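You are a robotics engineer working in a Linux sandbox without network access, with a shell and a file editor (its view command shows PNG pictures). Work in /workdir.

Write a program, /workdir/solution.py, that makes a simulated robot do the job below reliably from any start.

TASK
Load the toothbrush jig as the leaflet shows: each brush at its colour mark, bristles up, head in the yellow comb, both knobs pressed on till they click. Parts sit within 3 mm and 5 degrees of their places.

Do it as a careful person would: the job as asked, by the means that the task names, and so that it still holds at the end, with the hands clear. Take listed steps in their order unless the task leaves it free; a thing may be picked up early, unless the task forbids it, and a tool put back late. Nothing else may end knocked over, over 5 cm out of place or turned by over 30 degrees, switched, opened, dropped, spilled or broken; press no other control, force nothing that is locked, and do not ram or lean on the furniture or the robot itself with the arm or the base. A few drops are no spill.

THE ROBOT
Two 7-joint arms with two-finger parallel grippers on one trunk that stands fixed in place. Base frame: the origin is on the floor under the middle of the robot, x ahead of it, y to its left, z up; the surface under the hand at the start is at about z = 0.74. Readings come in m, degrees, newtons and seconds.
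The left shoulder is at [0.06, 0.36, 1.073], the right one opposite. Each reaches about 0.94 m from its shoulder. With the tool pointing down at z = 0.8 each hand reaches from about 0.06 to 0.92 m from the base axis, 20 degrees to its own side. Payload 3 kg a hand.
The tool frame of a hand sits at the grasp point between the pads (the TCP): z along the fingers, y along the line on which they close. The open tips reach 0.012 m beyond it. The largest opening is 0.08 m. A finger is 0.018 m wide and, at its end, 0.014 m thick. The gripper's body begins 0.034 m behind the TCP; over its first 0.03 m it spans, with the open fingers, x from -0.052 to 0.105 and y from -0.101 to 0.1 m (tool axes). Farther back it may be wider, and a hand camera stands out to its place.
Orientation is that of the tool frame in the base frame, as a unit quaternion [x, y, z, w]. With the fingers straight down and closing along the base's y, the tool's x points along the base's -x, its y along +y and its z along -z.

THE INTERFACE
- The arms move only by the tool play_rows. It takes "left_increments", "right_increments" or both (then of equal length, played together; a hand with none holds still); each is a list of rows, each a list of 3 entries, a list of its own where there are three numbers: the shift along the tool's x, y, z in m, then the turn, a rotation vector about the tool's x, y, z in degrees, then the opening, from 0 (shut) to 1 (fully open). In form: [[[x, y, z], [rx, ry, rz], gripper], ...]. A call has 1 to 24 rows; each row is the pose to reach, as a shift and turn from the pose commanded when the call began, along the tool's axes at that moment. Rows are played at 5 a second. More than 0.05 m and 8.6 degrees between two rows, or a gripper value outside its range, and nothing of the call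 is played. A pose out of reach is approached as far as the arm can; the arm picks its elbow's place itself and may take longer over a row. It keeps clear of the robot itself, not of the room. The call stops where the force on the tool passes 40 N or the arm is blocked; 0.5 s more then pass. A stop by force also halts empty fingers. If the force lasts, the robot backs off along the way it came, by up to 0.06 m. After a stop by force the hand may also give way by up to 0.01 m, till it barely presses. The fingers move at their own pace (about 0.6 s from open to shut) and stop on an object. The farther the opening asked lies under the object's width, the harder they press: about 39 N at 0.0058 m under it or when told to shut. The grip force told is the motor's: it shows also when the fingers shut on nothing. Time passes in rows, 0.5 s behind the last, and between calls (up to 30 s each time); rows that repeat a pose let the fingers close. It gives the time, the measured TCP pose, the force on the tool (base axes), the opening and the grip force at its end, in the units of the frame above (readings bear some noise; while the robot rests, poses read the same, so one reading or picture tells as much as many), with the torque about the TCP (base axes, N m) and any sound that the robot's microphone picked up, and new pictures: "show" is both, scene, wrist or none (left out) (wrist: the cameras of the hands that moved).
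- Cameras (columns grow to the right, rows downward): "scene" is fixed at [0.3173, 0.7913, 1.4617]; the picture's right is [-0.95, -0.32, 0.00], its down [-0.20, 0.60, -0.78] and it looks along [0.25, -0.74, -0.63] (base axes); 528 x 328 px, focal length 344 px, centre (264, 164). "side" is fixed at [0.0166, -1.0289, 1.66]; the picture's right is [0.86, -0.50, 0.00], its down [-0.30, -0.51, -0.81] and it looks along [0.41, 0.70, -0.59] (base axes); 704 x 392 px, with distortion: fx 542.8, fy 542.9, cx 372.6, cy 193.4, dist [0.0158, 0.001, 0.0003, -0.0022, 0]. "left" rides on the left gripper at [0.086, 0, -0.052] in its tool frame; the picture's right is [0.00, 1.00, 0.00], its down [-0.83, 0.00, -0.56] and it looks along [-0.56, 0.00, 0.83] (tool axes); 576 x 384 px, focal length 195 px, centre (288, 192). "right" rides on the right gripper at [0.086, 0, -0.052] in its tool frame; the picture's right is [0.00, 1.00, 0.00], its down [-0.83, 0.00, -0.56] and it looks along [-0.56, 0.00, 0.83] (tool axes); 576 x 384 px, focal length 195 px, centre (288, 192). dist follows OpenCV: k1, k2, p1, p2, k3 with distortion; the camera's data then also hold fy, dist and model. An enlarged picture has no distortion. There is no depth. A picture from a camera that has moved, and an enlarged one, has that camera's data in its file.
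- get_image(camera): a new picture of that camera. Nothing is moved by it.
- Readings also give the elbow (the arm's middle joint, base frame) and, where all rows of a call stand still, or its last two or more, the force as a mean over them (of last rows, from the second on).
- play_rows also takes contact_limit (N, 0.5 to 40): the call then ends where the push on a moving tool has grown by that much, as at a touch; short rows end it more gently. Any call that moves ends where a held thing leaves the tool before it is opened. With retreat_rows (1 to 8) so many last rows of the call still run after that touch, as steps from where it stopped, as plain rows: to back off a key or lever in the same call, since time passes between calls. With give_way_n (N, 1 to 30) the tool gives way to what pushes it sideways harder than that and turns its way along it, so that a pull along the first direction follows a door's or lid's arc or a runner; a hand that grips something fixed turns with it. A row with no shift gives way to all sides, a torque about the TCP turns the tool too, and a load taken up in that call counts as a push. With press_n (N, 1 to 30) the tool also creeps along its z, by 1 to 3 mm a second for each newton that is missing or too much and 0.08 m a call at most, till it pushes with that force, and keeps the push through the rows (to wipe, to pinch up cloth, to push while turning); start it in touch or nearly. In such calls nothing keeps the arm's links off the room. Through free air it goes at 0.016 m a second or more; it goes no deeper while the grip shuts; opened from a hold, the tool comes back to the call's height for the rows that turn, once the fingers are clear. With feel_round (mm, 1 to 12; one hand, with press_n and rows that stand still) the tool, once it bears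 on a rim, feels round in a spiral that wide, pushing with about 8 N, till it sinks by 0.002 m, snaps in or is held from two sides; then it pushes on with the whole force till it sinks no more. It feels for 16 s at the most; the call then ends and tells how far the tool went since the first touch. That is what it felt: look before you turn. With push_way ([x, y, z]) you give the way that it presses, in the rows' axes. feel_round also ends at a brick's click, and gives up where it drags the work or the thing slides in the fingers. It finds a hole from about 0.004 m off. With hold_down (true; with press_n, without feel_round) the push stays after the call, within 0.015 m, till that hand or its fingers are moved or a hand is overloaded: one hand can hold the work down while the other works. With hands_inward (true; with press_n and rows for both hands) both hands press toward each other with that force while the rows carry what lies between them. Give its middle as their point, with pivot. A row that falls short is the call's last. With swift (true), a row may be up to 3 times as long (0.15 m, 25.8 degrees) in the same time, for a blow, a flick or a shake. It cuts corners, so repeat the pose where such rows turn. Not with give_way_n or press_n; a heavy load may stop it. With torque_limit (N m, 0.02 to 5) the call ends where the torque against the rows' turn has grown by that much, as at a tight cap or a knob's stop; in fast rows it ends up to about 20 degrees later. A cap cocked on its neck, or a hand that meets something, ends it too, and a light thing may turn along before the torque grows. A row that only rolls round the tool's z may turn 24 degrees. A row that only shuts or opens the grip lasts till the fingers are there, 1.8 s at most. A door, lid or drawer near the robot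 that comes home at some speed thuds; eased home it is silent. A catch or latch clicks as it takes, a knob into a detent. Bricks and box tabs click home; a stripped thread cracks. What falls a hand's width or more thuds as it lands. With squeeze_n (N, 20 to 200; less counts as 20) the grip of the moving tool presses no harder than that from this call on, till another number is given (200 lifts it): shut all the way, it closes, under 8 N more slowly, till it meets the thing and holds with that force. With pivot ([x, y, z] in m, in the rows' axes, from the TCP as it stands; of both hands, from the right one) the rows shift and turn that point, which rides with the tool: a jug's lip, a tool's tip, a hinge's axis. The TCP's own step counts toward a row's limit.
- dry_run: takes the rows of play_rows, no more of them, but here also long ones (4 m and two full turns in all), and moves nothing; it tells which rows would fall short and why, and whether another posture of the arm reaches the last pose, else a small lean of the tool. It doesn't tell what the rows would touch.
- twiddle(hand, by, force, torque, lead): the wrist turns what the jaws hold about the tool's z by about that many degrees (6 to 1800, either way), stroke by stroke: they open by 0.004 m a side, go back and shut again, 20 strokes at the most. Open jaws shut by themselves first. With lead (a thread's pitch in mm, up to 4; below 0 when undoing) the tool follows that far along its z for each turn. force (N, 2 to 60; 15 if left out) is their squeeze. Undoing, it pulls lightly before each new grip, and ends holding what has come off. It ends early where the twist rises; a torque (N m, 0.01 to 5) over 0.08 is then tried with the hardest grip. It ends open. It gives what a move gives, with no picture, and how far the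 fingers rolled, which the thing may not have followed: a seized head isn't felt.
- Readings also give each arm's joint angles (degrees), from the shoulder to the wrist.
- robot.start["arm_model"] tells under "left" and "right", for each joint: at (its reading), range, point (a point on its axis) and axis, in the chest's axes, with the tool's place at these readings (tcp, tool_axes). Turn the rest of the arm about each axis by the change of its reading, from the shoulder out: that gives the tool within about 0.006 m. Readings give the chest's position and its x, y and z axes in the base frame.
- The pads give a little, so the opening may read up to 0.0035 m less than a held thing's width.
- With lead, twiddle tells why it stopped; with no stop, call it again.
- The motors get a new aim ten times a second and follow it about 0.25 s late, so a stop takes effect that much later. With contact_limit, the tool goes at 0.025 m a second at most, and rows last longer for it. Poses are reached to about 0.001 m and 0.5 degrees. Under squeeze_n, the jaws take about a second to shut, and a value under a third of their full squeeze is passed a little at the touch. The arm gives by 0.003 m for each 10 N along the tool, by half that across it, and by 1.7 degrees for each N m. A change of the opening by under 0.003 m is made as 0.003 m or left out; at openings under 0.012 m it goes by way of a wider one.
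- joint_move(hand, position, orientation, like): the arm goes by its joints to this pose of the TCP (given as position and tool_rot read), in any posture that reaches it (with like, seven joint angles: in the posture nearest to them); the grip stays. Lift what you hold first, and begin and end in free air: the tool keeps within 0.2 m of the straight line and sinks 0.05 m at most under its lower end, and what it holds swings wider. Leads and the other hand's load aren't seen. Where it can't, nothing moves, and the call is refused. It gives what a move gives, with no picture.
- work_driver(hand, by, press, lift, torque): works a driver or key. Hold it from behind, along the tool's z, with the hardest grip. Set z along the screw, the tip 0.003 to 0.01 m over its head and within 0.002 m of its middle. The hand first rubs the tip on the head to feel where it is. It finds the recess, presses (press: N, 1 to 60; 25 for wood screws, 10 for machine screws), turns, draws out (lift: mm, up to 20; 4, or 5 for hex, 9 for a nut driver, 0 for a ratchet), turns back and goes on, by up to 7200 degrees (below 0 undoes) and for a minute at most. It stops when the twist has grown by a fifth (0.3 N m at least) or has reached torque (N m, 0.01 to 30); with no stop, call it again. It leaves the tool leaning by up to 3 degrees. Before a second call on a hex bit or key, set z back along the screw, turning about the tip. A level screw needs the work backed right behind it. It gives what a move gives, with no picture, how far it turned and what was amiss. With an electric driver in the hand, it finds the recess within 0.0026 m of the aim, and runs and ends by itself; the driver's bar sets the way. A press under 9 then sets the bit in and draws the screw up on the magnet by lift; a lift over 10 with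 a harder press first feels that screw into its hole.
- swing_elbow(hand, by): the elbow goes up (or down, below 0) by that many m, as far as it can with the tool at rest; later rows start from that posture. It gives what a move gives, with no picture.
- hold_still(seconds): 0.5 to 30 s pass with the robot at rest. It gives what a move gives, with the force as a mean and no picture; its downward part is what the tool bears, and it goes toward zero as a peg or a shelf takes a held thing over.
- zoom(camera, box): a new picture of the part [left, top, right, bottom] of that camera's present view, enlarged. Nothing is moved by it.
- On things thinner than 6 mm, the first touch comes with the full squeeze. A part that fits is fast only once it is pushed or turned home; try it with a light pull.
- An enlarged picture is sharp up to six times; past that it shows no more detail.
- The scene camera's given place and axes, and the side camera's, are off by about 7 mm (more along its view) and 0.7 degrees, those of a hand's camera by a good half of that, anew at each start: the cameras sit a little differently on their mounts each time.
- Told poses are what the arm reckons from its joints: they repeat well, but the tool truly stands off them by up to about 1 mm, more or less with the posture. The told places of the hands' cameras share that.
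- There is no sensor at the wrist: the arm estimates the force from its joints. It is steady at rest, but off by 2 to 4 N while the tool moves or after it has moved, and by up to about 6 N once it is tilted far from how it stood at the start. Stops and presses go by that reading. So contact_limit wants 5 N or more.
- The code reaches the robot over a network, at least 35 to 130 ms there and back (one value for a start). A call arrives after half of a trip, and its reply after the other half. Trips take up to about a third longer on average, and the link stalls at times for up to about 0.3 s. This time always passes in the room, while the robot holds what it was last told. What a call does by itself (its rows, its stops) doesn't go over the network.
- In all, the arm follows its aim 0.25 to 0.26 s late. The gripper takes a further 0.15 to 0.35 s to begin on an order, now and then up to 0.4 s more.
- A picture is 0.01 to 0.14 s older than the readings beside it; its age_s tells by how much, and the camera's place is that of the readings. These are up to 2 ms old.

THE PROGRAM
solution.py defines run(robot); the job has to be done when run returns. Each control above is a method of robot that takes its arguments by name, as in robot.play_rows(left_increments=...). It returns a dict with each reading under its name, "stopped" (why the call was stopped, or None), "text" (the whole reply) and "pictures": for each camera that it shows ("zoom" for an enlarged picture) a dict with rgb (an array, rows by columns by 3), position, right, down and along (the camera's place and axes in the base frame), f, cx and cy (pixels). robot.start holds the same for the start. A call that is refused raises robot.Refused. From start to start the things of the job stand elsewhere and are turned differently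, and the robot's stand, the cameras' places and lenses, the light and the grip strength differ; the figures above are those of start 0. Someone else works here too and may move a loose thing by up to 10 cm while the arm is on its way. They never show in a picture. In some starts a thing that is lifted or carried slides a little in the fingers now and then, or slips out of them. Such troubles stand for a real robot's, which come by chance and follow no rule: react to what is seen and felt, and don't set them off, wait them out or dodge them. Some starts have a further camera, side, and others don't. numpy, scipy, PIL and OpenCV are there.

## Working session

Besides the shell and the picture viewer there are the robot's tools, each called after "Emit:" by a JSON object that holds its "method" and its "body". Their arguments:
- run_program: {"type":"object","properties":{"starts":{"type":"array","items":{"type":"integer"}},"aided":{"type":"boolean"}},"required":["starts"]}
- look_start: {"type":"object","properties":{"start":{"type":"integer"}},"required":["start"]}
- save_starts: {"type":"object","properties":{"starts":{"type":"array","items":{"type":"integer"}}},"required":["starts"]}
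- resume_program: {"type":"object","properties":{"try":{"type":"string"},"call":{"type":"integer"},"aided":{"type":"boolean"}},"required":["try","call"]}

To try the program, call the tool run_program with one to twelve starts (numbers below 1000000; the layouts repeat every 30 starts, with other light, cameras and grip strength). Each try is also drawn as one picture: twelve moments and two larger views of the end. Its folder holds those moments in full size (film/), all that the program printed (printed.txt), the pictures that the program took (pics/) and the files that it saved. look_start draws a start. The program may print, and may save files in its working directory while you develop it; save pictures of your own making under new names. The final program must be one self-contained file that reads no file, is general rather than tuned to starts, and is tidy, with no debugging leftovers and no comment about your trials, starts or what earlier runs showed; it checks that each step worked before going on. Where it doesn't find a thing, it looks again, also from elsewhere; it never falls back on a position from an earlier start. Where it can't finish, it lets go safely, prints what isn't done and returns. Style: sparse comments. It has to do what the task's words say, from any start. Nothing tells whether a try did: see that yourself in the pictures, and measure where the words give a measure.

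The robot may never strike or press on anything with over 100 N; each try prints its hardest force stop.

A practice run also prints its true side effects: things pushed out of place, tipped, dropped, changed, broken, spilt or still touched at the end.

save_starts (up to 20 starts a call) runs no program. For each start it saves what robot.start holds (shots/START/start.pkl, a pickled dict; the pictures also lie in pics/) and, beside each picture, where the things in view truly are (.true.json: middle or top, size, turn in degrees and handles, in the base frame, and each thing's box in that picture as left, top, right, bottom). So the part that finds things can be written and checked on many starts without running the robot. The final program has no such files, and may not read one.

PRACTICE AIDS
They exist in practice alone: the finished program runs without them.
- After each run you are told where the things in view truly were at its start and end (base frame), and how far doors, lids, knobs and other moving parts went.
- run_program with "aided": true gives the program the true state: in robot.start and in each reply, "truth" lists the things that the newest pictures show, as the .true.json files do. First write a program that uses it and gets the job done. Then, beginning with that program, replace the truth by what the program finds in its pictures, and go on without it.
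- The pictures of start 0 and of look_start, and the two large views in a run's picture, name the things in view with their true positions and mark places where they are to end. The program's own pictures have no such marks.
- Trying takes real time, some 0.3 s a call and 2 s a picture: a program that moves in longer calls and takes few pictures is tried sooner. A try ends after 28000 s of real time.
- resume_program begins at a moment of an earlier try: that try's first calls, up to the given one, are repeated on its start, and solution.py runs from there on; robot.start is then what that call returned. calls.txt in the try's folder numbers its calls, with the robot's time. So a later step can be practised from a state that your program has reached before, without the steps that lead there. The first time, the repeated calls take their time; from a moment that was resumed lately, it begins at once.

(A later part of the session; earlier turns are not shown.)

```bash
cd /workdir/dev && sed -n 1,330p p6*.py
```

```text
# ---------------------------------------------------------------- the job

HOVER = 55 * MM
SPREAD = 3.1 * MM  # the least by which the fingers open
TABLE_GUESS = 0.74


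def in_place(seat, T):
    off = inv(seat) @ T
    return (np.abs(off[:3, 3]) < np.array((2.1, 2.1, 3.5)) * MM).all() and (np.abs(angles(off)) < 2).all()


class Cell:
    """The two hands and what they know of the table."""

    def __init__(self, robot):
        self.hands = left, right = Hand(robot, "left"), Hand(robot, "right")
        left.other, right.other = right, left
        self.jig, self.marks, self.fixed, self.parts = None, [], [], []
        self.doubts = []  # places where something unseen was felt
        self.duds = []  # places that were looked at in vain
        self.unsure = []  # seated brushes that may have been knocked

    @property
    def table(self):
        return self.jig[2, 3] - PLATE

    def seated(self, *sorts):
        return [part for part in self.parts if part.seat is not None and part.kind.sort in sorts]

    def loose(self, kind):
        return [part for part in self.parts if part.seat is None and part.kind.upright is kind]

    def propped(self, part):
        level_on_table = abs(part.T[2, 3] - self.table) < 2 * MM and abs(angles(part.T)[1]) < 1
        return not (level_on_table and part.kind in part.kind.upright.stances)

    def fallen(self, part):
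        return part.kind is not part.kind.upright or self.propped(part)

    def things(self, *without):
        return [(part.T, part.kind.solid) for part in self.parts if part not in without]

    def room(self, *without):
        brushes = [part for part in self.seated("brush") if part not in without]
        return Room(self.table, self.fixed + self.doubts + self.things(*without, *brushes)
                    + [(part.T, SEATED_BRUSH) for part in brushes])

    def rooms(self, part):
        """What is in the way of taking a part, and of seating it: the fingers fit between the brushes."""
        return self.room(part), self.room(part, *self.seated("brush"))

    def cover(self, *without):
        return Boxes([(self.jig, WALLS + POSTS)] + self.things(*without))

    # Moving about

    def park(self, hand):
        goal = tool_pose(0.62, 0.61 * hand.side, hand.shoulder[2] - 0.12)
        if norm((hand.tool - goal)[:3, 3]) > 0.02:
            rise = hand.within_reach(raised(hand.tool, np.clip(goal[2, 3] - 0.05 - hand.tool[2, 3], 0, 0.12)))
            self.carry(hand, rise, goal)
            hand.unwind()

    def make_way(self, hand):
        """Parks the other hand, and this one too if its shoulder has wound itself up."""
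        self.park(hand.other)
        if abs(hand.joints[0]) > 90:
            self.park(hand)

    def carry(self, hand, *goals, **options):
        arrived = hand.move(*goals, **options)
        hand.check_grip()
        if not arrived:
            raise Trouble(f"the {hand.name} hand was stopped on its way")

    def travel(self, hand, goal, gap=None):
        """Goes to a pose over whatever lies between, with the other hand out of the way."""
        self.make_way(hand)
        room, load = self.room(hand.part), hand.part and (hand.part.kind.boxes, inv(hand.hold))
        width = round(max(hand.gap, gap or 0), 3)
        ends = min(12 * MM, *(room.spare(T, width, load) - 0.5 * MM for T in (hand.tool, goal)))
        for height in self.table + np.array((0, 70, 85, 100, 120, 150, 200)) * MM:
            way = [raised(T, max(0.0, height - T[2, 3])) for T in (hand.tool, goal)]
            if all(room.spare(T, width, load) > ends for T in hand.path(way, 0.012)[len(hand.path(way[:1], 0.012)):]):
                break
        self.carry(hand, *way, goal, gap=gap)
        hand.unwind()

    # Looking

    def find_jig(self):
        hand = self.hands[0]
        self.make_way(hand)
        for x, y in ((0.58, 0.08), (0.62, -0.05), (0.6, 0.25), (0.48, 0.05)):
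            self.carry(hand, tool_pose(x, y, TABLE_GUESS + 0.26), gap=OPEN)
            view = hand.look()
            jig = spot_jig([view], TABLE_GUESS + PLATE)
            if jig is not None:
                sockets = [("not light", SOCKETS)]
                self.jig, agreement = fit([("light", PLATE_RIM)] + sockets, jig, [view], FLAT, None, (8, 4, 2))
                self.marks = read_marks([view], fit(sockets, self.jig, [view], SHIFTS, None, (4, 2))[0])
                note("jig", show(self.jig), agreement, self.marks)
                if agreement > 0.4:
                    return
        raise Lost("the jig was not found")

    def study(self, hand):
        """Calibrates a hand's camera on the jig."""
        s, (x, y, z), views = hand.side, self.jig[:3, 3], []
        self.make_way(hand)
        for extra in (0.0, 0.03):
            for T, ends in ((tool_pose(x - 0.01, y + 0.05 * s, z + 0.15), (1, -1)),
                            (tool_pose(x - 0.05, y + 0.05 * s, z + 0.13, 60 * s), (s,)),
                            (tool_pose(x - 0.08, y + 0.10 * s, z + 0.12, 0, -25), (s,)),
                            (tool_pose(x - 0.05, y + 0.14 * s, z + 0.14, -45 * s, 20), (s,)),
                            (tool_pose(x + 0.05, y + 0.13 * s, z + 0.14, -90 * s), (s, -s))):
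                self.carry(hand, hand.within_reach(raised(T, extra)), gap=OPEN)
                views += [hand.look(apply(self.jig, block((-125, 70), (60 * e, 185 * e), (0,)))) for e in ends]
            hand.jig, agreement = calibrate(hand, views, self.jig, jig_outline(self.marks))
            note(hand.name, show(hand.jig), agreement, show(hand.mount))
            if agreement > 0.7:
                hand.doubt = 1.5 * MM
                return views
        raise Lost(f"the {hand.name} camera could not be calibrated")

    def overview(self, hand, shift=0.0):
        """Views of a hand's side of the table."""
        s, (x, y, z), views = hand.side, self.jig[:3, 3] + (shift, shift * hand.side, shift), []
        self.make_way(hand)
        for T in (tool_pose(x + 0.05, y + 0.13 * s, z + 0.14, -90 * s), tool_pose(x + 0.06, y + 0.28 * s, z + 0.25),
                  tool_pose(x - 0.11, y + 0.32 * s, z + 0.25), tool_pose(x - 0.24, y + 0.2 * s, z + 0.25, 0, 14)):
            T = hand.within_reach(T)
            self.carry(hand, hand.within_reach(raised(hand.tool, max(0.0, z + 0.13 - hand.tool[2, 3]))), T, gap=OPEN)
            views.append(hand.look())
        return views

    def missing(self, kind):
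        return sum(wanted is kind for wanted, _ in self.steps()) - sum(part.kind.upright is kind for part in self.parts)

    def failures(self, line):
        return sum(norm((line - dud)[:2, 3]) < 0.03 for dud in self.duds)

    def take_stock(self, views, before):
        """Finds the loose parts; one that has moved since before may have tumbled, and gets a closer look."""
        self.parts = [part for part in self.parts if part.seat is not None]
        area = (0.6, self.jig[1, 3]), (0.44, 0.72)
        top, kinds = TopView(views, *area, self.cover()), (*COMBS.values(), BAR, *BRUSHES.values(), KNOB)
        for kind in filter(self.missing, kinds):
            self.parts += [Part(kind, T) for T in
                           detect(top, kind, self.missing(kind), self.table, [(self.jig, JIG_SOLID)] + self.things())]
        for part in [part for part in self.parts if before and part.seat is None]:
            if not any(old.kind is part.kind and norm((old.T - part.T)[:3, 3]) < 4 * MM for old in before):
                self.parts.remove(part)
                if not self.examine(part.kind, part.line) and not self.failures(part.line):
                    self.parts.append(part)
        for kind in filter(self.missing, kinds):
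            lines = [old.line for old in before if old.kind.upright is kind and old.seat is None
                     and self.fallen(old) and old.T[2, 3] < self.table + 42 * MM]
            lines += rummage(kind, self.single_out(kind, views), *area, self.table)
            for i in np.argsort([i + 4 * self.failures(line) for i, line in enumerate(lines)])[:3]:
                if self.missing(kind) and not self.examine(kind, lines[i]):
                    self.duds.append(lines[i])
        return not any(map(self.missing, kinds))

    def survey(self, views=None):
        before, self.doubts = self.parts, []
        views = views or [view for hand in self.hands for view in self.overview(hand)]
        if not self.take_stock(views, before):
            more = [view for hand in self.hands[::-1] for view in self.overview(hand, 0.06)]
            self.take_stock(more + views, self.parts)

    def single_out(self, kind, views):
        alike = (kind.colour, "blue") if kind.colour == "white" else (kind.colour,)
        known = [(part.T, part.kind.solid) for part in self.parts if part.kind.colour in alike]
        for view in views:
            view.single_out(kind.colour, known + self.fixed[1:] + [(self.jig, WALLS + [mark(y, -1) for y in SLOTS])])
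        return views

    def nearer_hand(self, T):
        left, right = self.hands
        return right if T[1, 3] < self.jig[1, 3] / 2 else left

    def look_from(self, hand, tool, points=None):
        tool = hand.within_reach(tool)
        while self.room().spare(tool, OPEN) < 10 * MM:
            tool = hand.within_reach(pose(-0.01, 0, 0.01) @ tool)
        self.travel(hand, tool, OPEN)
        return hand.look(points)

    def examine(self, kind, line, looks=2):
        """Looks from all round at what lies along a line, and notes it if it is a part of this kind."""
        hand, reach = self.nearer_hand(line), kind.half / MM + 25
        points = apply(line, block((-reach, reach), (-30, 30), (-20, 30)))
        height = self.table + 0.1 + 0.4 * kind.half
        tools = [tool_pose(*line[:2, 3], height, angles(line)[0] + yaw) for yaw in (0, 90, 180, 270)]
        tools = sorted((T for T in tools if hand.spare_turn(T) > 16), key=lambda T: hand.split(T)[3])
        views = [self.look_from(hand, T, points) for T in tools]
        line = trace(kind, line, self.single_out(kind, views))
        note("trace", show(line))
        stance, T, agreement = recognise(kind, line, views, hand.jig[2, 3] - PLATE, self.cover())
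        if 0.3 < agreement < 0.56 and looks > 1:
            return self.examine(kind, Part(stance, T).line, looks - 1)
        known = [part for part in self.parts if part.kind.upright is kind]
        if agreement < 0.56 or any(norm((part.T - T)[:3, 3]) < 10 * MM for part in known):
            return False
        if kind is KNOB:
            stance, T = self.find_bore(hand, stance, T)
        note("examine", kind.name, show(stance.stance)[3:], agreement, show(T))
        self.parts.append(Part(stance, T, examined=True))
        return True

    def find_bore(self, hand, stance, T):
        """Looks at one end of a knob from close by; gives the way in which it lies, and its pose."""
        yaw = 0
        if stance is LYING_KNOB:
            T = min(T, T @ pose(yaw=180), key=lambda S: abs(wrap(angles(S)[0] - hand.bearing(S) + 45 * hand.side)))
            yaw = angles(T)[0]
        points = apply(T, block((-20, 20), (-20, 20), (0, 20)))
        view = self.look_from(hand, tool_pose(*T[:2, 3], T[2, 3] + 0.07, yaw), points)
        T, _ = fit(stance.outline, T, [view], ROUND, None, (3, 1.5))
        if stance is LYING_KNOB and not hollow(T @ stance.stance, view):
            return stance, T @ pose(yaw=180)
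        if stance is KNOB and hollow(raised(T, KNOB.top), view):
            return UPTURNED_KNOB, T
        return stance, T

    def seek(self, part):
        """Looks for a part round the place where it is expected."""
        self.parts.remove(part)
        kind, (x, y) = part.kind.upright, part.T[:2, 3]
        view = self.look_from(self.nearer_hand(part.T), tool_pose(x - 0.03, y, self.table + 0.22))
        lines = rummage(kind, self.single_out(kind, [view]), (x, y), (kind.half + 0.1,) * 2, self.table)
        if not any(self.examine(kind, line) for line in lines[:2]):
            raise Trouble(f"the {kind.name} is not where it should be")

    def prepare(self):
        self.find_jig()
        close, views = [], []
        for hand in self.hands:
            close += self.study(hand)
            self.marks = read_marks(close, hand.jig)
            note(self.marks)
            views += self.overview(hand)
        self.jig = self.hands[0].jig.copy()
        self.jig[:3, 3] = np.mean([hand.jig[:3, 3] for hand in self.hands], 0)
        self.fixed = [(self.jig, JIG_SOLID)]
        leaflet = spot_leaflet(views, self.jig)
        if leaflet is None:
            leaflet = spot_leaflet(views + self.overview(self.hands[1], 0.06), self.jig)
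        if leaflet is not None:
            self.fixed.append((leaflet @ LEAFLET_LEAN, LEAFLET))
        with contextlib.suppress(Trouble):
            self.survey(views)

    def sight(self, hand, part, tool, gap):
        """Goes over a loose part and measures it from close by; the bar is also seen from over a hole."""
        views, over = [], raised(tool, HOVER)
        if part.kind is BAR:
            way = part.T[:3, 0] * np.sign(part.T[:3, 0] @ tool[:3, 0])
            for T in (pose(*way * shift) @ over for shift in (0.11, 0.08, -0.13, -0.09)):
                if not views and self.room().approach(hand, T, gap) >= 0:
                    self.travel(hand, T, gap)
                    views.append(hand.look(apply(part.T, BAR.corners)))
        self.travel(hand, over, gap)
        views.append(hand.look(apply(part.T, part.kind.corners)))
        if not self.propped(part):
            part.T[2, 3] = hand.jig[2, 3] - PLATE
        freedom = ROUND if part.kind.sort == "knob" else FLAT
        T, agreement = fit(part.kind.outline, part.T, views, freedom, self.cover(part), (10, 5, 2.5, 1.2))
        note("sight", part.kind.name, round(agreement, 2), show(T), show(inv(part.T) @ T))
        if agreement < (0.45 if part.examined else 0.6):
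            self.parts.remove(part)
            self.duds.append(part.line)
            raise Trouble(f"the {part.kind.name} is not where it was")
        part.T = T

    def gauge(self, hand, least=0.0, helper=None):
        """Measures how the part sits in the hand, as far as the cameras can tell; gives the hand's view."""
        kind, T = hand.part.kind, hand.tool @ inv(hand.hold)
        views = [hand.look()]
        if helper:
            views.append(helper.look())
            views[1].own += views[0].own
        if kind.sort != "knob":
            S, agreement = fit_held(kind, T, views)
            note("gauge", kind.name, round(agreement, 2), show(inv(T) @ S))
            if agreement < least:
                raise Trouble(f"the {kind.name} sits badly in the fingers")
            if agreement > 0.4:
                T, hand.hold = S, inv(S) @ hand.tool
        views[0].own.append((T, kind.solid))
        return views[0]

    def aim(self, hand, local, height, offset=None):
        """Measures the jig and the held part from this posture; gives the part's seat."""
        views = []
        if offset is not None:
            self.travel(hand, hand.within_reach(pose(*offset) @ raised(hand.jig @ local @ hand.hold, height)))
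            views.append(self.gauge(hand))
        self.travel(hand, raised(hand.jig @ local @ hand.hold, height))
        views.append(self.gauge(hand, 0.5))
        if hand.hold[2, 2] > -np.cos(np.radians(36)):
            raise Trouble(f"the {hand.part.kind.name} has swung round in the fingers")
        combs = self.seated("comb") if hand.part.kind.sort == "brush" else []
        outline = jig_outline(self.marks) + [(shade, [apply(comb.seat, piece) for piece in pieces])
                                             for comb in combs for shade, pieces in comb.kind.outline[:1]]
        freedom = FLAT if offset is None else SHIFTS
        jig, agreement = fit(outline, hand.jig, views, freedom, self.cover(hand.part, *combs), (2.5, 1.2))
        note("aim", round(agreement, 2), show(inv(hand.jig) @ jig))
        return (jig if agreement > 0.5 else hand.jig) @ local

    def check(self, part):
        """Whether a part lies in its seat, as the hand that put it there sees it. A rolled brush is turned back."""
        seat, part.seat = part.seat, None
        for leeway in (3.3, 4.5, 5.5, 6.5):
            T, agreement, roll = fit_seated(part.kind, part.T, part.placer.look(apply(part.T, part.kind.corners)))
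            note("check", part.kind.name, round(agreement, 2), show(inv(part.T) @ T)[:5] + [round(float(roll), 1)])
            if agreement < 0.55:
                break
            if not in_place(part.T, T):
                part.T = T
                return False
            if abs(roll) < leeway:
                part.seat = seat
                return True
            if leeway < 6:
                self.roll_back(part, T, roll)
        raise Trouble(f"the {part.kind.name} does not lie as it was put")
```

```bash
cd /workdir/dev && sed -n 331,640p p6*.py
```

```text
    # Handling

    def pick(self, hand, part, grasp):
        self.sight(hand, part, part.T @ grasp.approach, grasp.gap + 0.02)
        self.take(hand, part, grasp.approach, grasp.hold, grasp.gap)

    def take(self, hand, part, approach, hold, gap):
        goal = part.T @ approach
        self.carry(hand, raised(goal, part.kind.top + 4 * MM), gap=gap)
        if hand.touch(goal, 7) and hand.tool[2, 3] > goal[2, 3] + 2.5 * MM:
            raise Trouble(f"the fingers met something beside the {part.kind.name}")
        hand.grip(0.0)
        if not 0.4 * part.kind.width < hand.gap < part.kind.width + 5 * MM:
            raise Trouble(f"the {part.kind.name} was not gripped")
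        x, _, z = apply(inv(goal), hand.tool[:3, 3])
        hand.part, hand.hold = part, hold @ pose(x, 0, z)
        self.carry(hand, raised(hand.tool, 0.04), stride=0.015)

    def lower(self, hand, T, height):
        """Lowers the held part from this height until it touches; gives how far it stays above T."""
        self.carry(hand, raised(T @ hand.hold, height), stride=0.015)
        hand.touch(raised(T @ hand.hold, -1.5 * MM))
        return hand.height(T)

    def wiggle(self, hand, seat, along, across):
        """Feels for the seat along a small rectangle, with a light push."""
        loop = [(1, -1), (1, -1 / 3), (1, 1 / 3), (1, 1), (-1, 1), (-1, 1 / 3), (-1, -1 / 3), (-1, -1)]
        hand.press(4, [seat[:3, :3] @ (x * along * MM, y * across * MM, 0) for x, y in loop * 2 + [(0, 0)] * 3])
        return hand.height(seat)

    def release(self, hand, T, spread=10 * MM):
        hand.part.T, hand.part = T, None
        hand.grip(hand.gap + spread)
        self.carry(hand, raised(hand.tool, 0.04), stride=0.012)
        self.carry(hand, raised(hand.tool, HOVER - 0.04), gap=0.045)

    def put_down(self, hand, T):
        self.gauge(hand)
        self.travel(hand, raised(T @ hand.hold, 0.04))
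        self.gauge(hand)
        if self.lower(hand, T, 14 * MM) > (7 + 4 * len(self.doubts)) * MM:
            self.doubts.append((T, hand.part.kind.solid))
            raise Trouble(f"something lies under the {hand.part.kind.name}")
        self.release(hand, T)

    def drag(self, hand, part, tool, shift):
        local = inv(part.T) @ tool
        self.sight(hand, part, tool, 0.04)
        tool = part.T @ local
        self.carry(hand, raised(tool, 8 * MM), gap=0.0)
        hand.touch(raised(tool, -4 * MM))
        hand.press(5, [(0, 0, 0)] * 3 + list(np.linspace((0, 0, 0), shift, int(norm(shift) / (6 * MM)) + 2)))
        self.carry(hand, raised(hand.tool, HOVER), gap=0.05)
        part.T = pose(*shift * 0.9) @ part.T
        self.seek(part)

    def hand_over(self, part, giver, first, give, taker, second):
        """One hand takes the part across its sides from the other, and lays it down."""
        righted = part.kind.righted
        across = part.kind.stance @ inv(righted.stance) @ second.hold
        self.pick(giver, part, first)
        self.carry(giver, giver.within_reach(raised(giver.tool, give[2, 3] - giver.tool[2, 3])), give)
        self.carry(taker, give @ inv(giver.hold) @ across @ pose(z=-0.1), gap=0.06)
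        self.gauge(giver, 0.4, taker)
        take = giver.tool @ inv(giver.hold) @ across
        self.carry(taker, take @ pose(z=-0.08), gap=righted.width + 0.022)
        self.carry(taker, take @ pose(z=-0.035), stride=0.02)
        if not taker.touch(take, 8):
            taker.grip(0.0)
        if not 0.4 * righted.width < taker.gap < righted.width + 8 * MM:
            taker.move(take, gap=0.04)
            taker.move(take @ pose(z=-0.12))
            raise Trouble(f"the {taker.name} hand did not get the {righted.name}")
        giver.grip(giver.gap + 0.02)
        giver.part, taker.part, taker.hold, part.kind = None, part, second.hold, righted
        self.carry(giver, giver.tool @ pose(z=-0.12), stride=0.02)
        self.lay_aside(taker)
        self.seek(part)

    def lay_aside(self, hand):
        part, seat = hand.part, self.jig @ self.open_steps()[0][1]
        part.T = hand.tool @ inv(hand.hold)
        stop = plan_stop(self.hands, *self.rooms(part), part, seat, hand, hand.hold)
        if stop is None:
            raise Lost(f"there is no room to lay the {part.kind.name} down")
        self.put_down(hand, stop)

    def tilt(self, part, hand, grasp, hold, stop):
        """Sets a knob down so far tipped over that it settles on its next face."""
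        self.pick(hand, part, grasp)
        hand.hold = hold
        self.put_down(hand, stop)
        self.seek(part)

    def insert(self, hand, local):
        """Lowers the held part into its seat and lets go; tells whether it went in."""
        kind, back = hand.part.kind, (hand.jig @ local @ hand.hold)[:3, 0]
        if kind is KNOB:
            seat = self.aim(hand, local, 24 * MM, (0, 0, 0.04))
            if self.lower(hand, seat, 18 * MM) > 7 * MM:
                hand.press(8, feel_round=4)
            home = hand.height(seat) < 7 * MM
        elif kind is BAR:
            seat = self.aim(hand, local, 36 * MM, back * 0.11 + (0, 0, 0.025))
            home = self.lower(hand, seat, 29 * MM) < 5 * MM
            for along in (0.7, 2, 3.2):
                home = home or self.wiggle(hand, seat, along, 2) < 5 * MM
        elif kind.sort == "comb":
            seat = self.aim(hand, local, 16 * MM, back * 0.09 + hand.jig[:3, :3] @ (-0.8 * local[0, 3], 0, 0.052))
            home = self.lower(hand, seat, 11 * MM) < 1.8 * MM
            for size in (1.3, 1.8, 2.5):
                home = home or self.wiggle(hand, seat, size, 1.5 * size) < 2.2 * MM
        else:
            seat = self.aim(hand, local, 22 * MM)
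            home = self.lower(hand, seat, 13 * MM) < 2.5 * MM
        if home:
            if kind.sort in ("brush", "bar"):
                hand.ease()
            self.release(hand, seat, SPREAD if kind.sort == "brush" else 8 * MM)
        else:
            self.carry(hand, raised(hand.tool, 0.025), stride=0.012)
        return home

    def click(self, hand, knob, clicks):
        """Presses a knob on with the shut fingertips."""
        yaw = hand.split(hand.tool)[3]
        top = tool_pose(*apply(knob.T, (0, 0, KNOB.top + 12 * MM)), yaw)
        self.carry(hand, raised(top, 0.03), gap=0.0)
        self.carry(hand, raised(top, 7 * MM), stride=0.012)
        hand.touch(raised(top, -2 * MM))
        for force in (18, 25, 30):
            if hand.clicks == clicks:
                hand.press(force)
        self.carry(hand, raised(top, 0.02), stride=0.01)
        self.carry(hand, raised(top, 0.04), gap=0.045)
        if hand.clicks == clicks:
            raise Trouble("the knob did not click")

    def fit_in(self, hand, part, local):
        """Seats the held part, and takes it up again while it lies askew."""
        clicks = hand.clicks
        for again in range(3):
            if again:
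                self.take_back(part)
            if not (self.insert(hand, local) or self.insert(hand, local)):
                raise Trouble(f"the {part.kind.name} did not go in")
            part.placer, part.hold = hand, hand.hold
            if part.kind is KNOB:
                self.click(hand, part, clicks)
            self.suspect_neighbours(part)
            if part.kind is KNOB or self.check(part):
                part.seat, self.duds = local, []
                return
        raise Trouble(f"the {part.kind.name} stays askew in its seat")

    def take_back(self, part):
        hand, hold, gap = part.placer, part.hold, part.kind.width + 4 * MM
        if part.kind.sort == "brush":
            grasp, tool, _ = plan_neck(hand, self.rooms(part)[1], part.kind, part.T, 0)
            hold, gap = grasp.hold, grasp.gap
            self.travel(hand, raised(tool, 0.04), gap)
        self.take(hand, part, hold, hold, gap)

    def roll_back(self, part, T, roll):
        """Turns a brush at T in its seat, and comes back to look at it."""
        hand, yaw, turn = part.placer, 0 if part.hold[0, 0] < 0 else 180, np.clip(1.4 * roll, -16, 16)
        grasp, first, last = plan_neck(hand, self.rooms(part)[1], part.kind, T, yaw, turn)
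        note("roll", part.kind.name, round(float(roll), 1), show(inv(T) @ first @ DOWN), show(inv(T) @ last @ DOWN))
        self.suspect_neighbours(part)
        self.carry(hand, first @ pose(z=-0.05), first @ pose(z=-0.02), gap=grasp.gap)
        hand.touch(first, 7)
        if hand.is_at(first, 2):
            hand.grip(0.0)
            self.carry(hand, raised(last, 0.3 * MM))
            hand.grip(hand.gap + SPREAD)
        self.carry(hand, hand.tool @ pose(z=-0.045), stride=0.012)
        self.carry(hand, raised(part.T @ part.hold, HOVER), gap=0.045)

    def suspect_neighbours(self, part):
        self.unsure += [other for other in self.seated("brush")
                        if other not in self.unsure and norm((other.T - part.T)[:3, 3]) < 40 * MM]

    def inspect(self):
        """Looks at each seated brush again, and sets right those that have been knocked."""
        self.unsure = sorted(self.seated("brush"), key=lambda part: part.placer.name)
        for _ in range(30):
            if not self.unsure:
                return
            part = self.unsure.pop(0)
            local = part.seat
            self.travel(part.placer, raised(part.T @ part.hold, HOVER), 0.045)
            if not self.check(part):
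                self.take_back(part)
                self.fit_in(part.placer, part, local)
        raise Trouble("the brushes do not stay in their seats")

    def advance(self, kind, seat):
        """Seats a part of this kind, or rights one, or brings one to where it can be taken."""
        parts = self.loose(kind)
        parts.sort(key=lambda part: norm((part.T - seat)[:3, 3]) if kind is KNOB else -part.T[1, 3])
        if not parts:
            raise Trouble(f"no {kind.name} is in sight")
        fallen = [part for part in parts if self.fallen(part)]
        for part in fallen:
            plan = not self.propped(part) and plan_righting(self.hands, *self.rooms(part), part, seat)
            if plan:
                note("tilt" if kind is KNOB else "handover", kind.name)
                (self.tilt if kind is KNOB else self.hand_over)(part, *plan)
                return
        for part in [] if fallen else parts:
            plan = plan_direct(self.hands, *self.rooms(part), part, seat)
            if plan:
                _, hand, grasp, target = plan
                note("direct", part.kind.name, hand.name, grasp.along, grasp.pitch, grasp.roll, grasp.gap)
                self.pick(hand, part, grasp)
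                self.fit_in(hand, part, inv(self.jig) @ target)
                return
        for part in fallen or parts:
            plan = plan_relay(self.hands, *self.rooms(part), part, seat)
            if plan:
                hand, grasp, stop = plan
                note("relay", part.kind.name, hand.name, grasp.along, grasp.pitch, grasp.roll, grasp.skew, grasp.gap, show(stop))
                self.pick(hand, part, grasp)
                self.put_down(hand, stop)
                if fallen or grasp.skew:
                    self.seek(part)
                return
        for part in fallen or parts:
            plan = plan_drag(self.hands, self.room(part), part)
            if plan:
                hand, tool, shift = plan
                note("drag", part.kind.name, hand.name, show(tool), shift)
                self.drag(hand, part, tool, shift)
                return
        raise Trouble(f"no {kind.name} is within reach")

    def free(self, hand):
        """Lays down what a hand holds, or takes the empty hand off the work."""
        if hand.part:
            hand.move(raised(hand.tool, 0.04), stride=0.015)
            hand.check_grip()
            self.lay_aside(hand)
        elif hand.tool[2, 3] < TABLE_GUESS + 0.1:
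            hand.grip(hand.gap + 4 * MM)
            hand.move(raised(hand.tool, HOVER), stride=0.015)

    def clear(self):
        for hand in sorted(self.hands, key=lambda hand: hand.part is not None):
            self.free(hand)

    def steps(self):
        yield from ((COMBS[colour], pose(COMB_X[colour] * MM, yaw=90)) for colour in COMBS)
        yield from ((BRUSHES[colour], pose(0, y * MM, COMB_FLOOR * MM)) for colour, y in zip(self.marks, SLOTS))
        yield BAR, pose(POST_X * MM, 0, SHOULDER * MM, 90)
        yield from ((KNOB, pose(POST_X * MM, y * MM, SHOULDER * MM + BAR.top)) for y in (POST_Y, -POST_Y))

    def open_steps(self):
        seats = [part.seat[:3, 3] for part in self.parts if part.seat is not None]
        return [(kind, local) for kind, local in self.steps() if all(norm(seat - local[:3, 3]) > MM for seat in seats)]

    def work(self):
        troubles, surveyed, inspected, tries = 0, 0, None, collections.Counter()
        while steps := self.open_steps():
            tries[len(steps)] += 1 + (surveyed < troubles)
            TAG[0] = steps[0][0].name
            if tries[len(steps)] > 24:
                raise Lost(f"the {steps[0][0].name} could not be seated")
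            try:
                if surveyed < troubles:
                    self.clear()
                    self.survey()
                    surveyed = troubles
                fallen = [(kind, local) for kind, local in steps if any(map(self.fallen, self.loose(kind)))]
                kind, local = (fallen or steps)[0]
                if not fallen and kind is not KNOB and inspected != (troubles, kind is BAR):
                    self.inspect()
                    inspected = troubles, kind is BAR
                self.advance(kind, self.jig @ local)
            except Trouble as trouble:
                print(f"Looking again: {trouble}.")
                troubles += 1

    def leave(self):
        """Sets down whatever a hand still holds and parks both."""
        for hand in self.hands:
            with contextlib.suppress(Trouble, Lost, hand.robot.Refused):
                self.free(hand)
            with contextlib.suppress(Trouble, hand.robot.Refused):
                if hand.part:
                    hand.touch(raised(hand.tool, self.table - hand.tool[2, 3]))
                    self.release(hand, hand.tool @ inv(hand.hold))
                self.park(hand)


def run(robot):
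    cell = Cell(robot)
    try:
        cell.prepare()
        EXTRA.update({h.name: (h.jig, h.mount) for h in cell.hands})
        cell.work()
        print("The jig is loaded.")
    except Exception as reason:
        left = ", ".join(kind.name for kind, _ in cell.open_steps()) if cell.parts else "all parts"
        print(f"Giving up: {reason}. Not loaded: {left}.")
    cell.leave()
```

```bash
cd /workdir && ls runs | tail -40; cat dev/mg.py; cat dev/tr.sh; cat dev/devlog.py; cat dev/rs.py
```

```text
040_start84
040_start85
040_start86
040_start87
040_start88
040_start89
041_start101
041_start102
041_start103
041_start104
041_start106
041_start107
041_start109
041_start110
041_start113
041_start116
041_start117
041_start119
042_start103
042_start110
043_start103
044_start103
045_start103
046_start103
047_start103
048_start101
048_start103
048_start104
048_start106
049_start104
049_start107
049_start109
049_start110
049_start113
049_start116
050_start102
050_start107
050_start116
050_start117
050_start119
import sys,re,glob,ast,numpy as np
for r in sorted(g for p in sys.argv[1:] for g in glob.glob('/workdir/runs/'+p+'*')):
    try: L=open(r+'/trace.txt').read().split('\n')
    except: print(r,'no trace'); continue
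    out=[]; t=0; offs=0
    for l in L:
        if not l.startswith('#'):
            t=l.split()[0]
            if 'limit at 40' in l or 'blocked' in l or 'short' in l: out.append(f'{t}:STOP '+l.split('|')[-1][:70])
            continue
        w=l.split(); a=lambda i: float(w[i]); V=[ast.literal_eval(x) for x in re.findall(r'\[[-\d., e]+\]',l)]
        if w[0]=='##' and 'loaded.' not in l: out.append(f'{t}:'+' '.join(w[3:])[:45])
        elif w[1]=='sight' and 0<a(4)<0.68: out.append(f'{t}:sight {w[2]} {w[3]} {w[4]}')
        elif w[1]=='gauge' and (a(4)<0.5 or max(map(abs,V[0][:3]))>4 or max(map(abs,V[0][3:]))>3): out.append(f'{t}:gauge {w[2]} {w[3]} {w[4]} {np.round(V[0]).astype(int).tolist()}')
        elif w[1] in('check','inspect') and (a(4)<0.65 or max(map(abs,V[0][:2]))>1.8 or abs(V[0][2])>2.8 or max(map(abs,V[0][3:5]))>1.5): out.append(f'{t}:{w[1]} {w[2]} {w[3]} {w[4]} {np.round(V[0],1).tolist()}')
        elif w[1]=='aim' and (a(2)<0.6 or max(map(abs,V[0][:3]))>2): out.append(f'{t}:aim {w[2]} {np.round(V[0],1).tolist()}')
        elif w[1]=='examine': 
            g=float(l.split(']')[1].split()[0])
            if g<0.7 or any(V[0]) or abs(V[1][2]-740)>2: out.append(f'{t}:exam {w[2]} {w[3]} {V[0]} {g:.2f} {np.round(V[1]).astype(int).tolist()}')
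        elif w[1] in('left','right') and float(l.split(']')[1].split()[0])<0.8: out.append(f'cal {w[1]} '+l.split(']')[1].split()[0])
        elif w[1]=='leaflet' and (a(2)<0.5): out.append(f'leaflet {w[2][:4]}')
        elif w[1] in('handover','tilt'): out.append(w[1])
        elif len(w)>4 and w[1] not in('roll','TRUTH') and w[2] in('comb','bar','brush','knob') and 1.05<a(3)+a(4)<1.3 and a(3)>0.6: out.append(f'det {w[1]} {w[2]} {w[3][:4]} {w[4]}')
        if w[1]=='off':
            offs+=1
            if offs>1 and V[0][2]<3 or offs>2: out.append(f'{t}:wig{offs}')
        elif w[1] in('aim','gauge'): offs=0
    print(r[-11:],' | '.join(out).replace(', ',','))
#!/bin/bash
# tr.sh run from to : trace without joints
awk -v a=$2 -v b=$3 '{ if ($1+0>0) t=$1+0; if (t>=a && t<=b) print }' /workdir/runs/$1/trace.txt | sed -E 's/ q \[[^]]*\]//; s/, /,/g' | cut -c1-${4:-230}


# ---- development only
import pickle, time
VIEWS = []
_view_init = View.__init__
def _logged(self, picture, hand):
    _view_init(self, picture, hand)
    ok, jpg = cv2.imencode('.png', picture['rgb'])
    VIEWS.append(dict(arm=hand.name, tool=self.tool, gap=self.gap, mount=hand.mount.copy(), camera=hand.camera, gains=hand.gains, t=hand.reply.get('time_s'),
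                      pic={k: v for k, v in picture.items() if k != 'rgb'}, png=jpg, tag=TAG[0]))
    self.index = len(VIEWS) - 1; self.t = hand.reply.get('time_s')
TAG = ['']
View.__init__ = _logged
_read = Hand.read
TRACE = []
def _read2(self, reply):
    _read(self, reply); self.reply = reply; self.force = np.array(reply[self.name + "_force"])
    extra = [l for l in reply['text'].split('\n') if not l.startswith(('time_s', 'left_', 'right_', 'chest', 'left joints', 'right joints'))]
    if not reply.get('pictures') or not TRACE: TRACE.append(f"{reply['time_s']:.1f} {self.name[0]} {np.round(self.tool[:3,3]*1000,1).tolist()} {np.round(self.split(self.tool)[3:6],1).tolist()} gap {self.gap*1000:.1f} grip {reply[self.name+'_grip_force']} F {self.force.tolist()} M {reply[self.name+'_moment']} q {[round(q) for q in reply[self.name+'_joint angles']]} v{len(VIEWS)} {' | '.join(extra)}")
Hand.read = _read2
_print = print
def print(*a):
    s = ' '.join(str(x) for x in a); TRACE.append('## ' + s); _print(s)
def note(*a):
    TRACE.append('#  ' + ' '.join(str(np.round(x, 4).tolist()) if isinstance(x, (np.ndarray, np.floating)) else str(x) for x in a))
def show(T):
    return np.round(np.r_[T[:3, 3] * 1000, angles(T)], 2).tolist()
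EXTRA = {}
_run = run
def run(robot):
    t0 = time.time()
    try:
        _run(robot)
    finally:
        _print('real', round(time.time() - t0), 'cpu', round(time.process_time()))
        pickle.dump((VIEWS, EXTRA), open('views.pkl', 'wb'))
        open('trace.txt', 'w').write('\n'.join(TRACE))
FITS = []
_fit = fit
def fit(outline, T, views, freedom=FLAT, obstacles=None, reaches=(5, 2.5, 1.2)):
    S, a = _fit(outline, T, views, freedom, obstacles, reaches)
    kind = [k.name + (str(n) if n else '') for b in [*BRUSHES.values(), *COMBS.values(), BAR, KNOB] for n, k in enumerate(b.stances) if k.outline is outline]
    FITS.append(dict(kind=kind[0] if kind else 'jig', T=T.copy(), S=S.copy(), a=a, views=[v.index for v in views], freedom=freedom, outline=None if kind else outline, own=[list(v.own) for v in views], t=views[-1].t,
                     obstacles=None if obstacles is None else vars(obstacles), reaches=reaches))
    return S, a
EXTRA['fits'] = FITS
import sys; sys.path.insert(0,'/workdir/dev')
from off import *
from multiprocessing import Pool
def work(run):
    rows=[]
    try: V,EX=loadviews(run); F=EX['fits']
    except Exception as e: return rows
    done=set()
    for i,f in enumerate(F[:-1]):
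        if f['kind'].endswith(' brush') and tuple(f['freedom'])==FLAT and tuple(f['reaches'])==(5,2.5,1.2) and len(f['own'][0])==1 and abs(f['T'][2,3]-0.766)<0.003 and len(f['views'])==1 and f['views'][0] not in done:
            v=V[f['views'][0]]; v.own=f['own'][0]; k=KINDS[f['kind']]; done.add(f['views'][0])
            S,a,roll=fit_seated(k,f['T'],v); R=S@rolled(roll)
            whole=view_agree=v.edges(R,k.outline,1.2*MM).agreeing(R).mean()
            pads=v.edges(R,[(k.outline[1][0],BRUSH_PADS)],1.2*MM).agreeing(R).mean()
            y=(f['T'][1,3]-EX['left'][0][1,3])/MM
            rows.append((run[14:],i,f['kind'],int(round(4.5-y/29)),v.hand.name,abs(round(angles(v.tool@DOWN)[0]/180)*180),round(float(whole),2),round(float(pads),2),round(float(roll),1),v.t,bool(in_place(f['T'],S)),show(inv(f['T'])@S)[:5]))
            v.shades.clear()
    return rows
if __name__=='__main__':
    runs=[r for p in sys.argv[1:] for r in sorted(glob.glob('/workdir/runs/'+p+'*'))]
    R=[r for rows in Pool(2).map(work,runs,1) for r in rows]
    pickle.dump(R,open('/tmp/rolls.pkl','wb')); print(len(R))
```

```bash
cd /workdir && ls runs/050_start102; grep -n "off" runs/050_start102/trace.txt 2>/dev/null | head -30; df -h /workdir | tail -1
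```

```text
calls.txt
film
film.png
pics
printed.txt
solution.py
trace.txt
views.pkl
61:#  off [0.45, -0.03, 0.19, -0.31, -0.09, -0.03]
80:#  off [0.95, -0.44, -0.32, -0.0, -0.22, 0.02]
99:#  off [0.77, -1.2, 2.36, -0.25, -0.35, -0.32]
101:#  off [-0.73, -0.36, 2.16, -0.09, -0.35, -0.16]
122:#  off [0.12, -0.28, 2.55, 0.14, 0.18, -0.12]
129:#  off [0.53, 0.48, 2.0, 0.21, 0.09, 0.31]
148:#  off [0.34, 0.14, -1.27, -0.08, -0.23, 0.03]
166:#  off [0.13, 0.3, -0.18, 0.07, -0.18, 0.23]
187:#  off [0.31, 0.6, -0.02, -0.03, 0.12, -0.04]
207:#  off [0.34, 0.16, -0.08, -0.09, -0.17, 0.04]
227:#  off [0.07, 0.48, 0.11, -0.18, -0.03, -0.41]
247:#  off [-0.31, 0.55, -0.12, -0.21, 0.13, -0.4]
269:#  off [0.66, 0.27, 0.03, 0.11, -0.21, -0.1]
379:#  off [-0.35, 0.16, -0.43, -0.19, 0.04, 0.05]
473:#  off [-0.1, 0.4, -0.25, -0.11, 0.34, -0.08]
568:#  off [0.33, -0.22, 0.0, 0.17, -0.03, -0.26]
590:#  off [-0.26, -0.05, -0.22, -0.26, 0.15, -0.29]
612:#  off [-0.02, -0.37, -0.07, -0.26, -0.17, -0.35]
633:#  off [0.5, 0.13, -0.15, -0.24, -0.19, -0.48]
747:#  off [-0.32, -0.22, 0.69, 0.0, -0.01, -0.18]
766:#  off [0.22, -0.09, 2.3, 0.3, 0.24, 0.24]
767:#  off [0.22, -0.09, 2.3, 0.3, 0.24, 0.24]
791:#  off [-0.31, -0.19, 12.79, -0.25, -0.23, 0.0]
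793:#  off [-0.73, -0.19, 2.5, -0.36, -0.57, 0.0]
/dev/vda        252G   15G   67G  19% /
```

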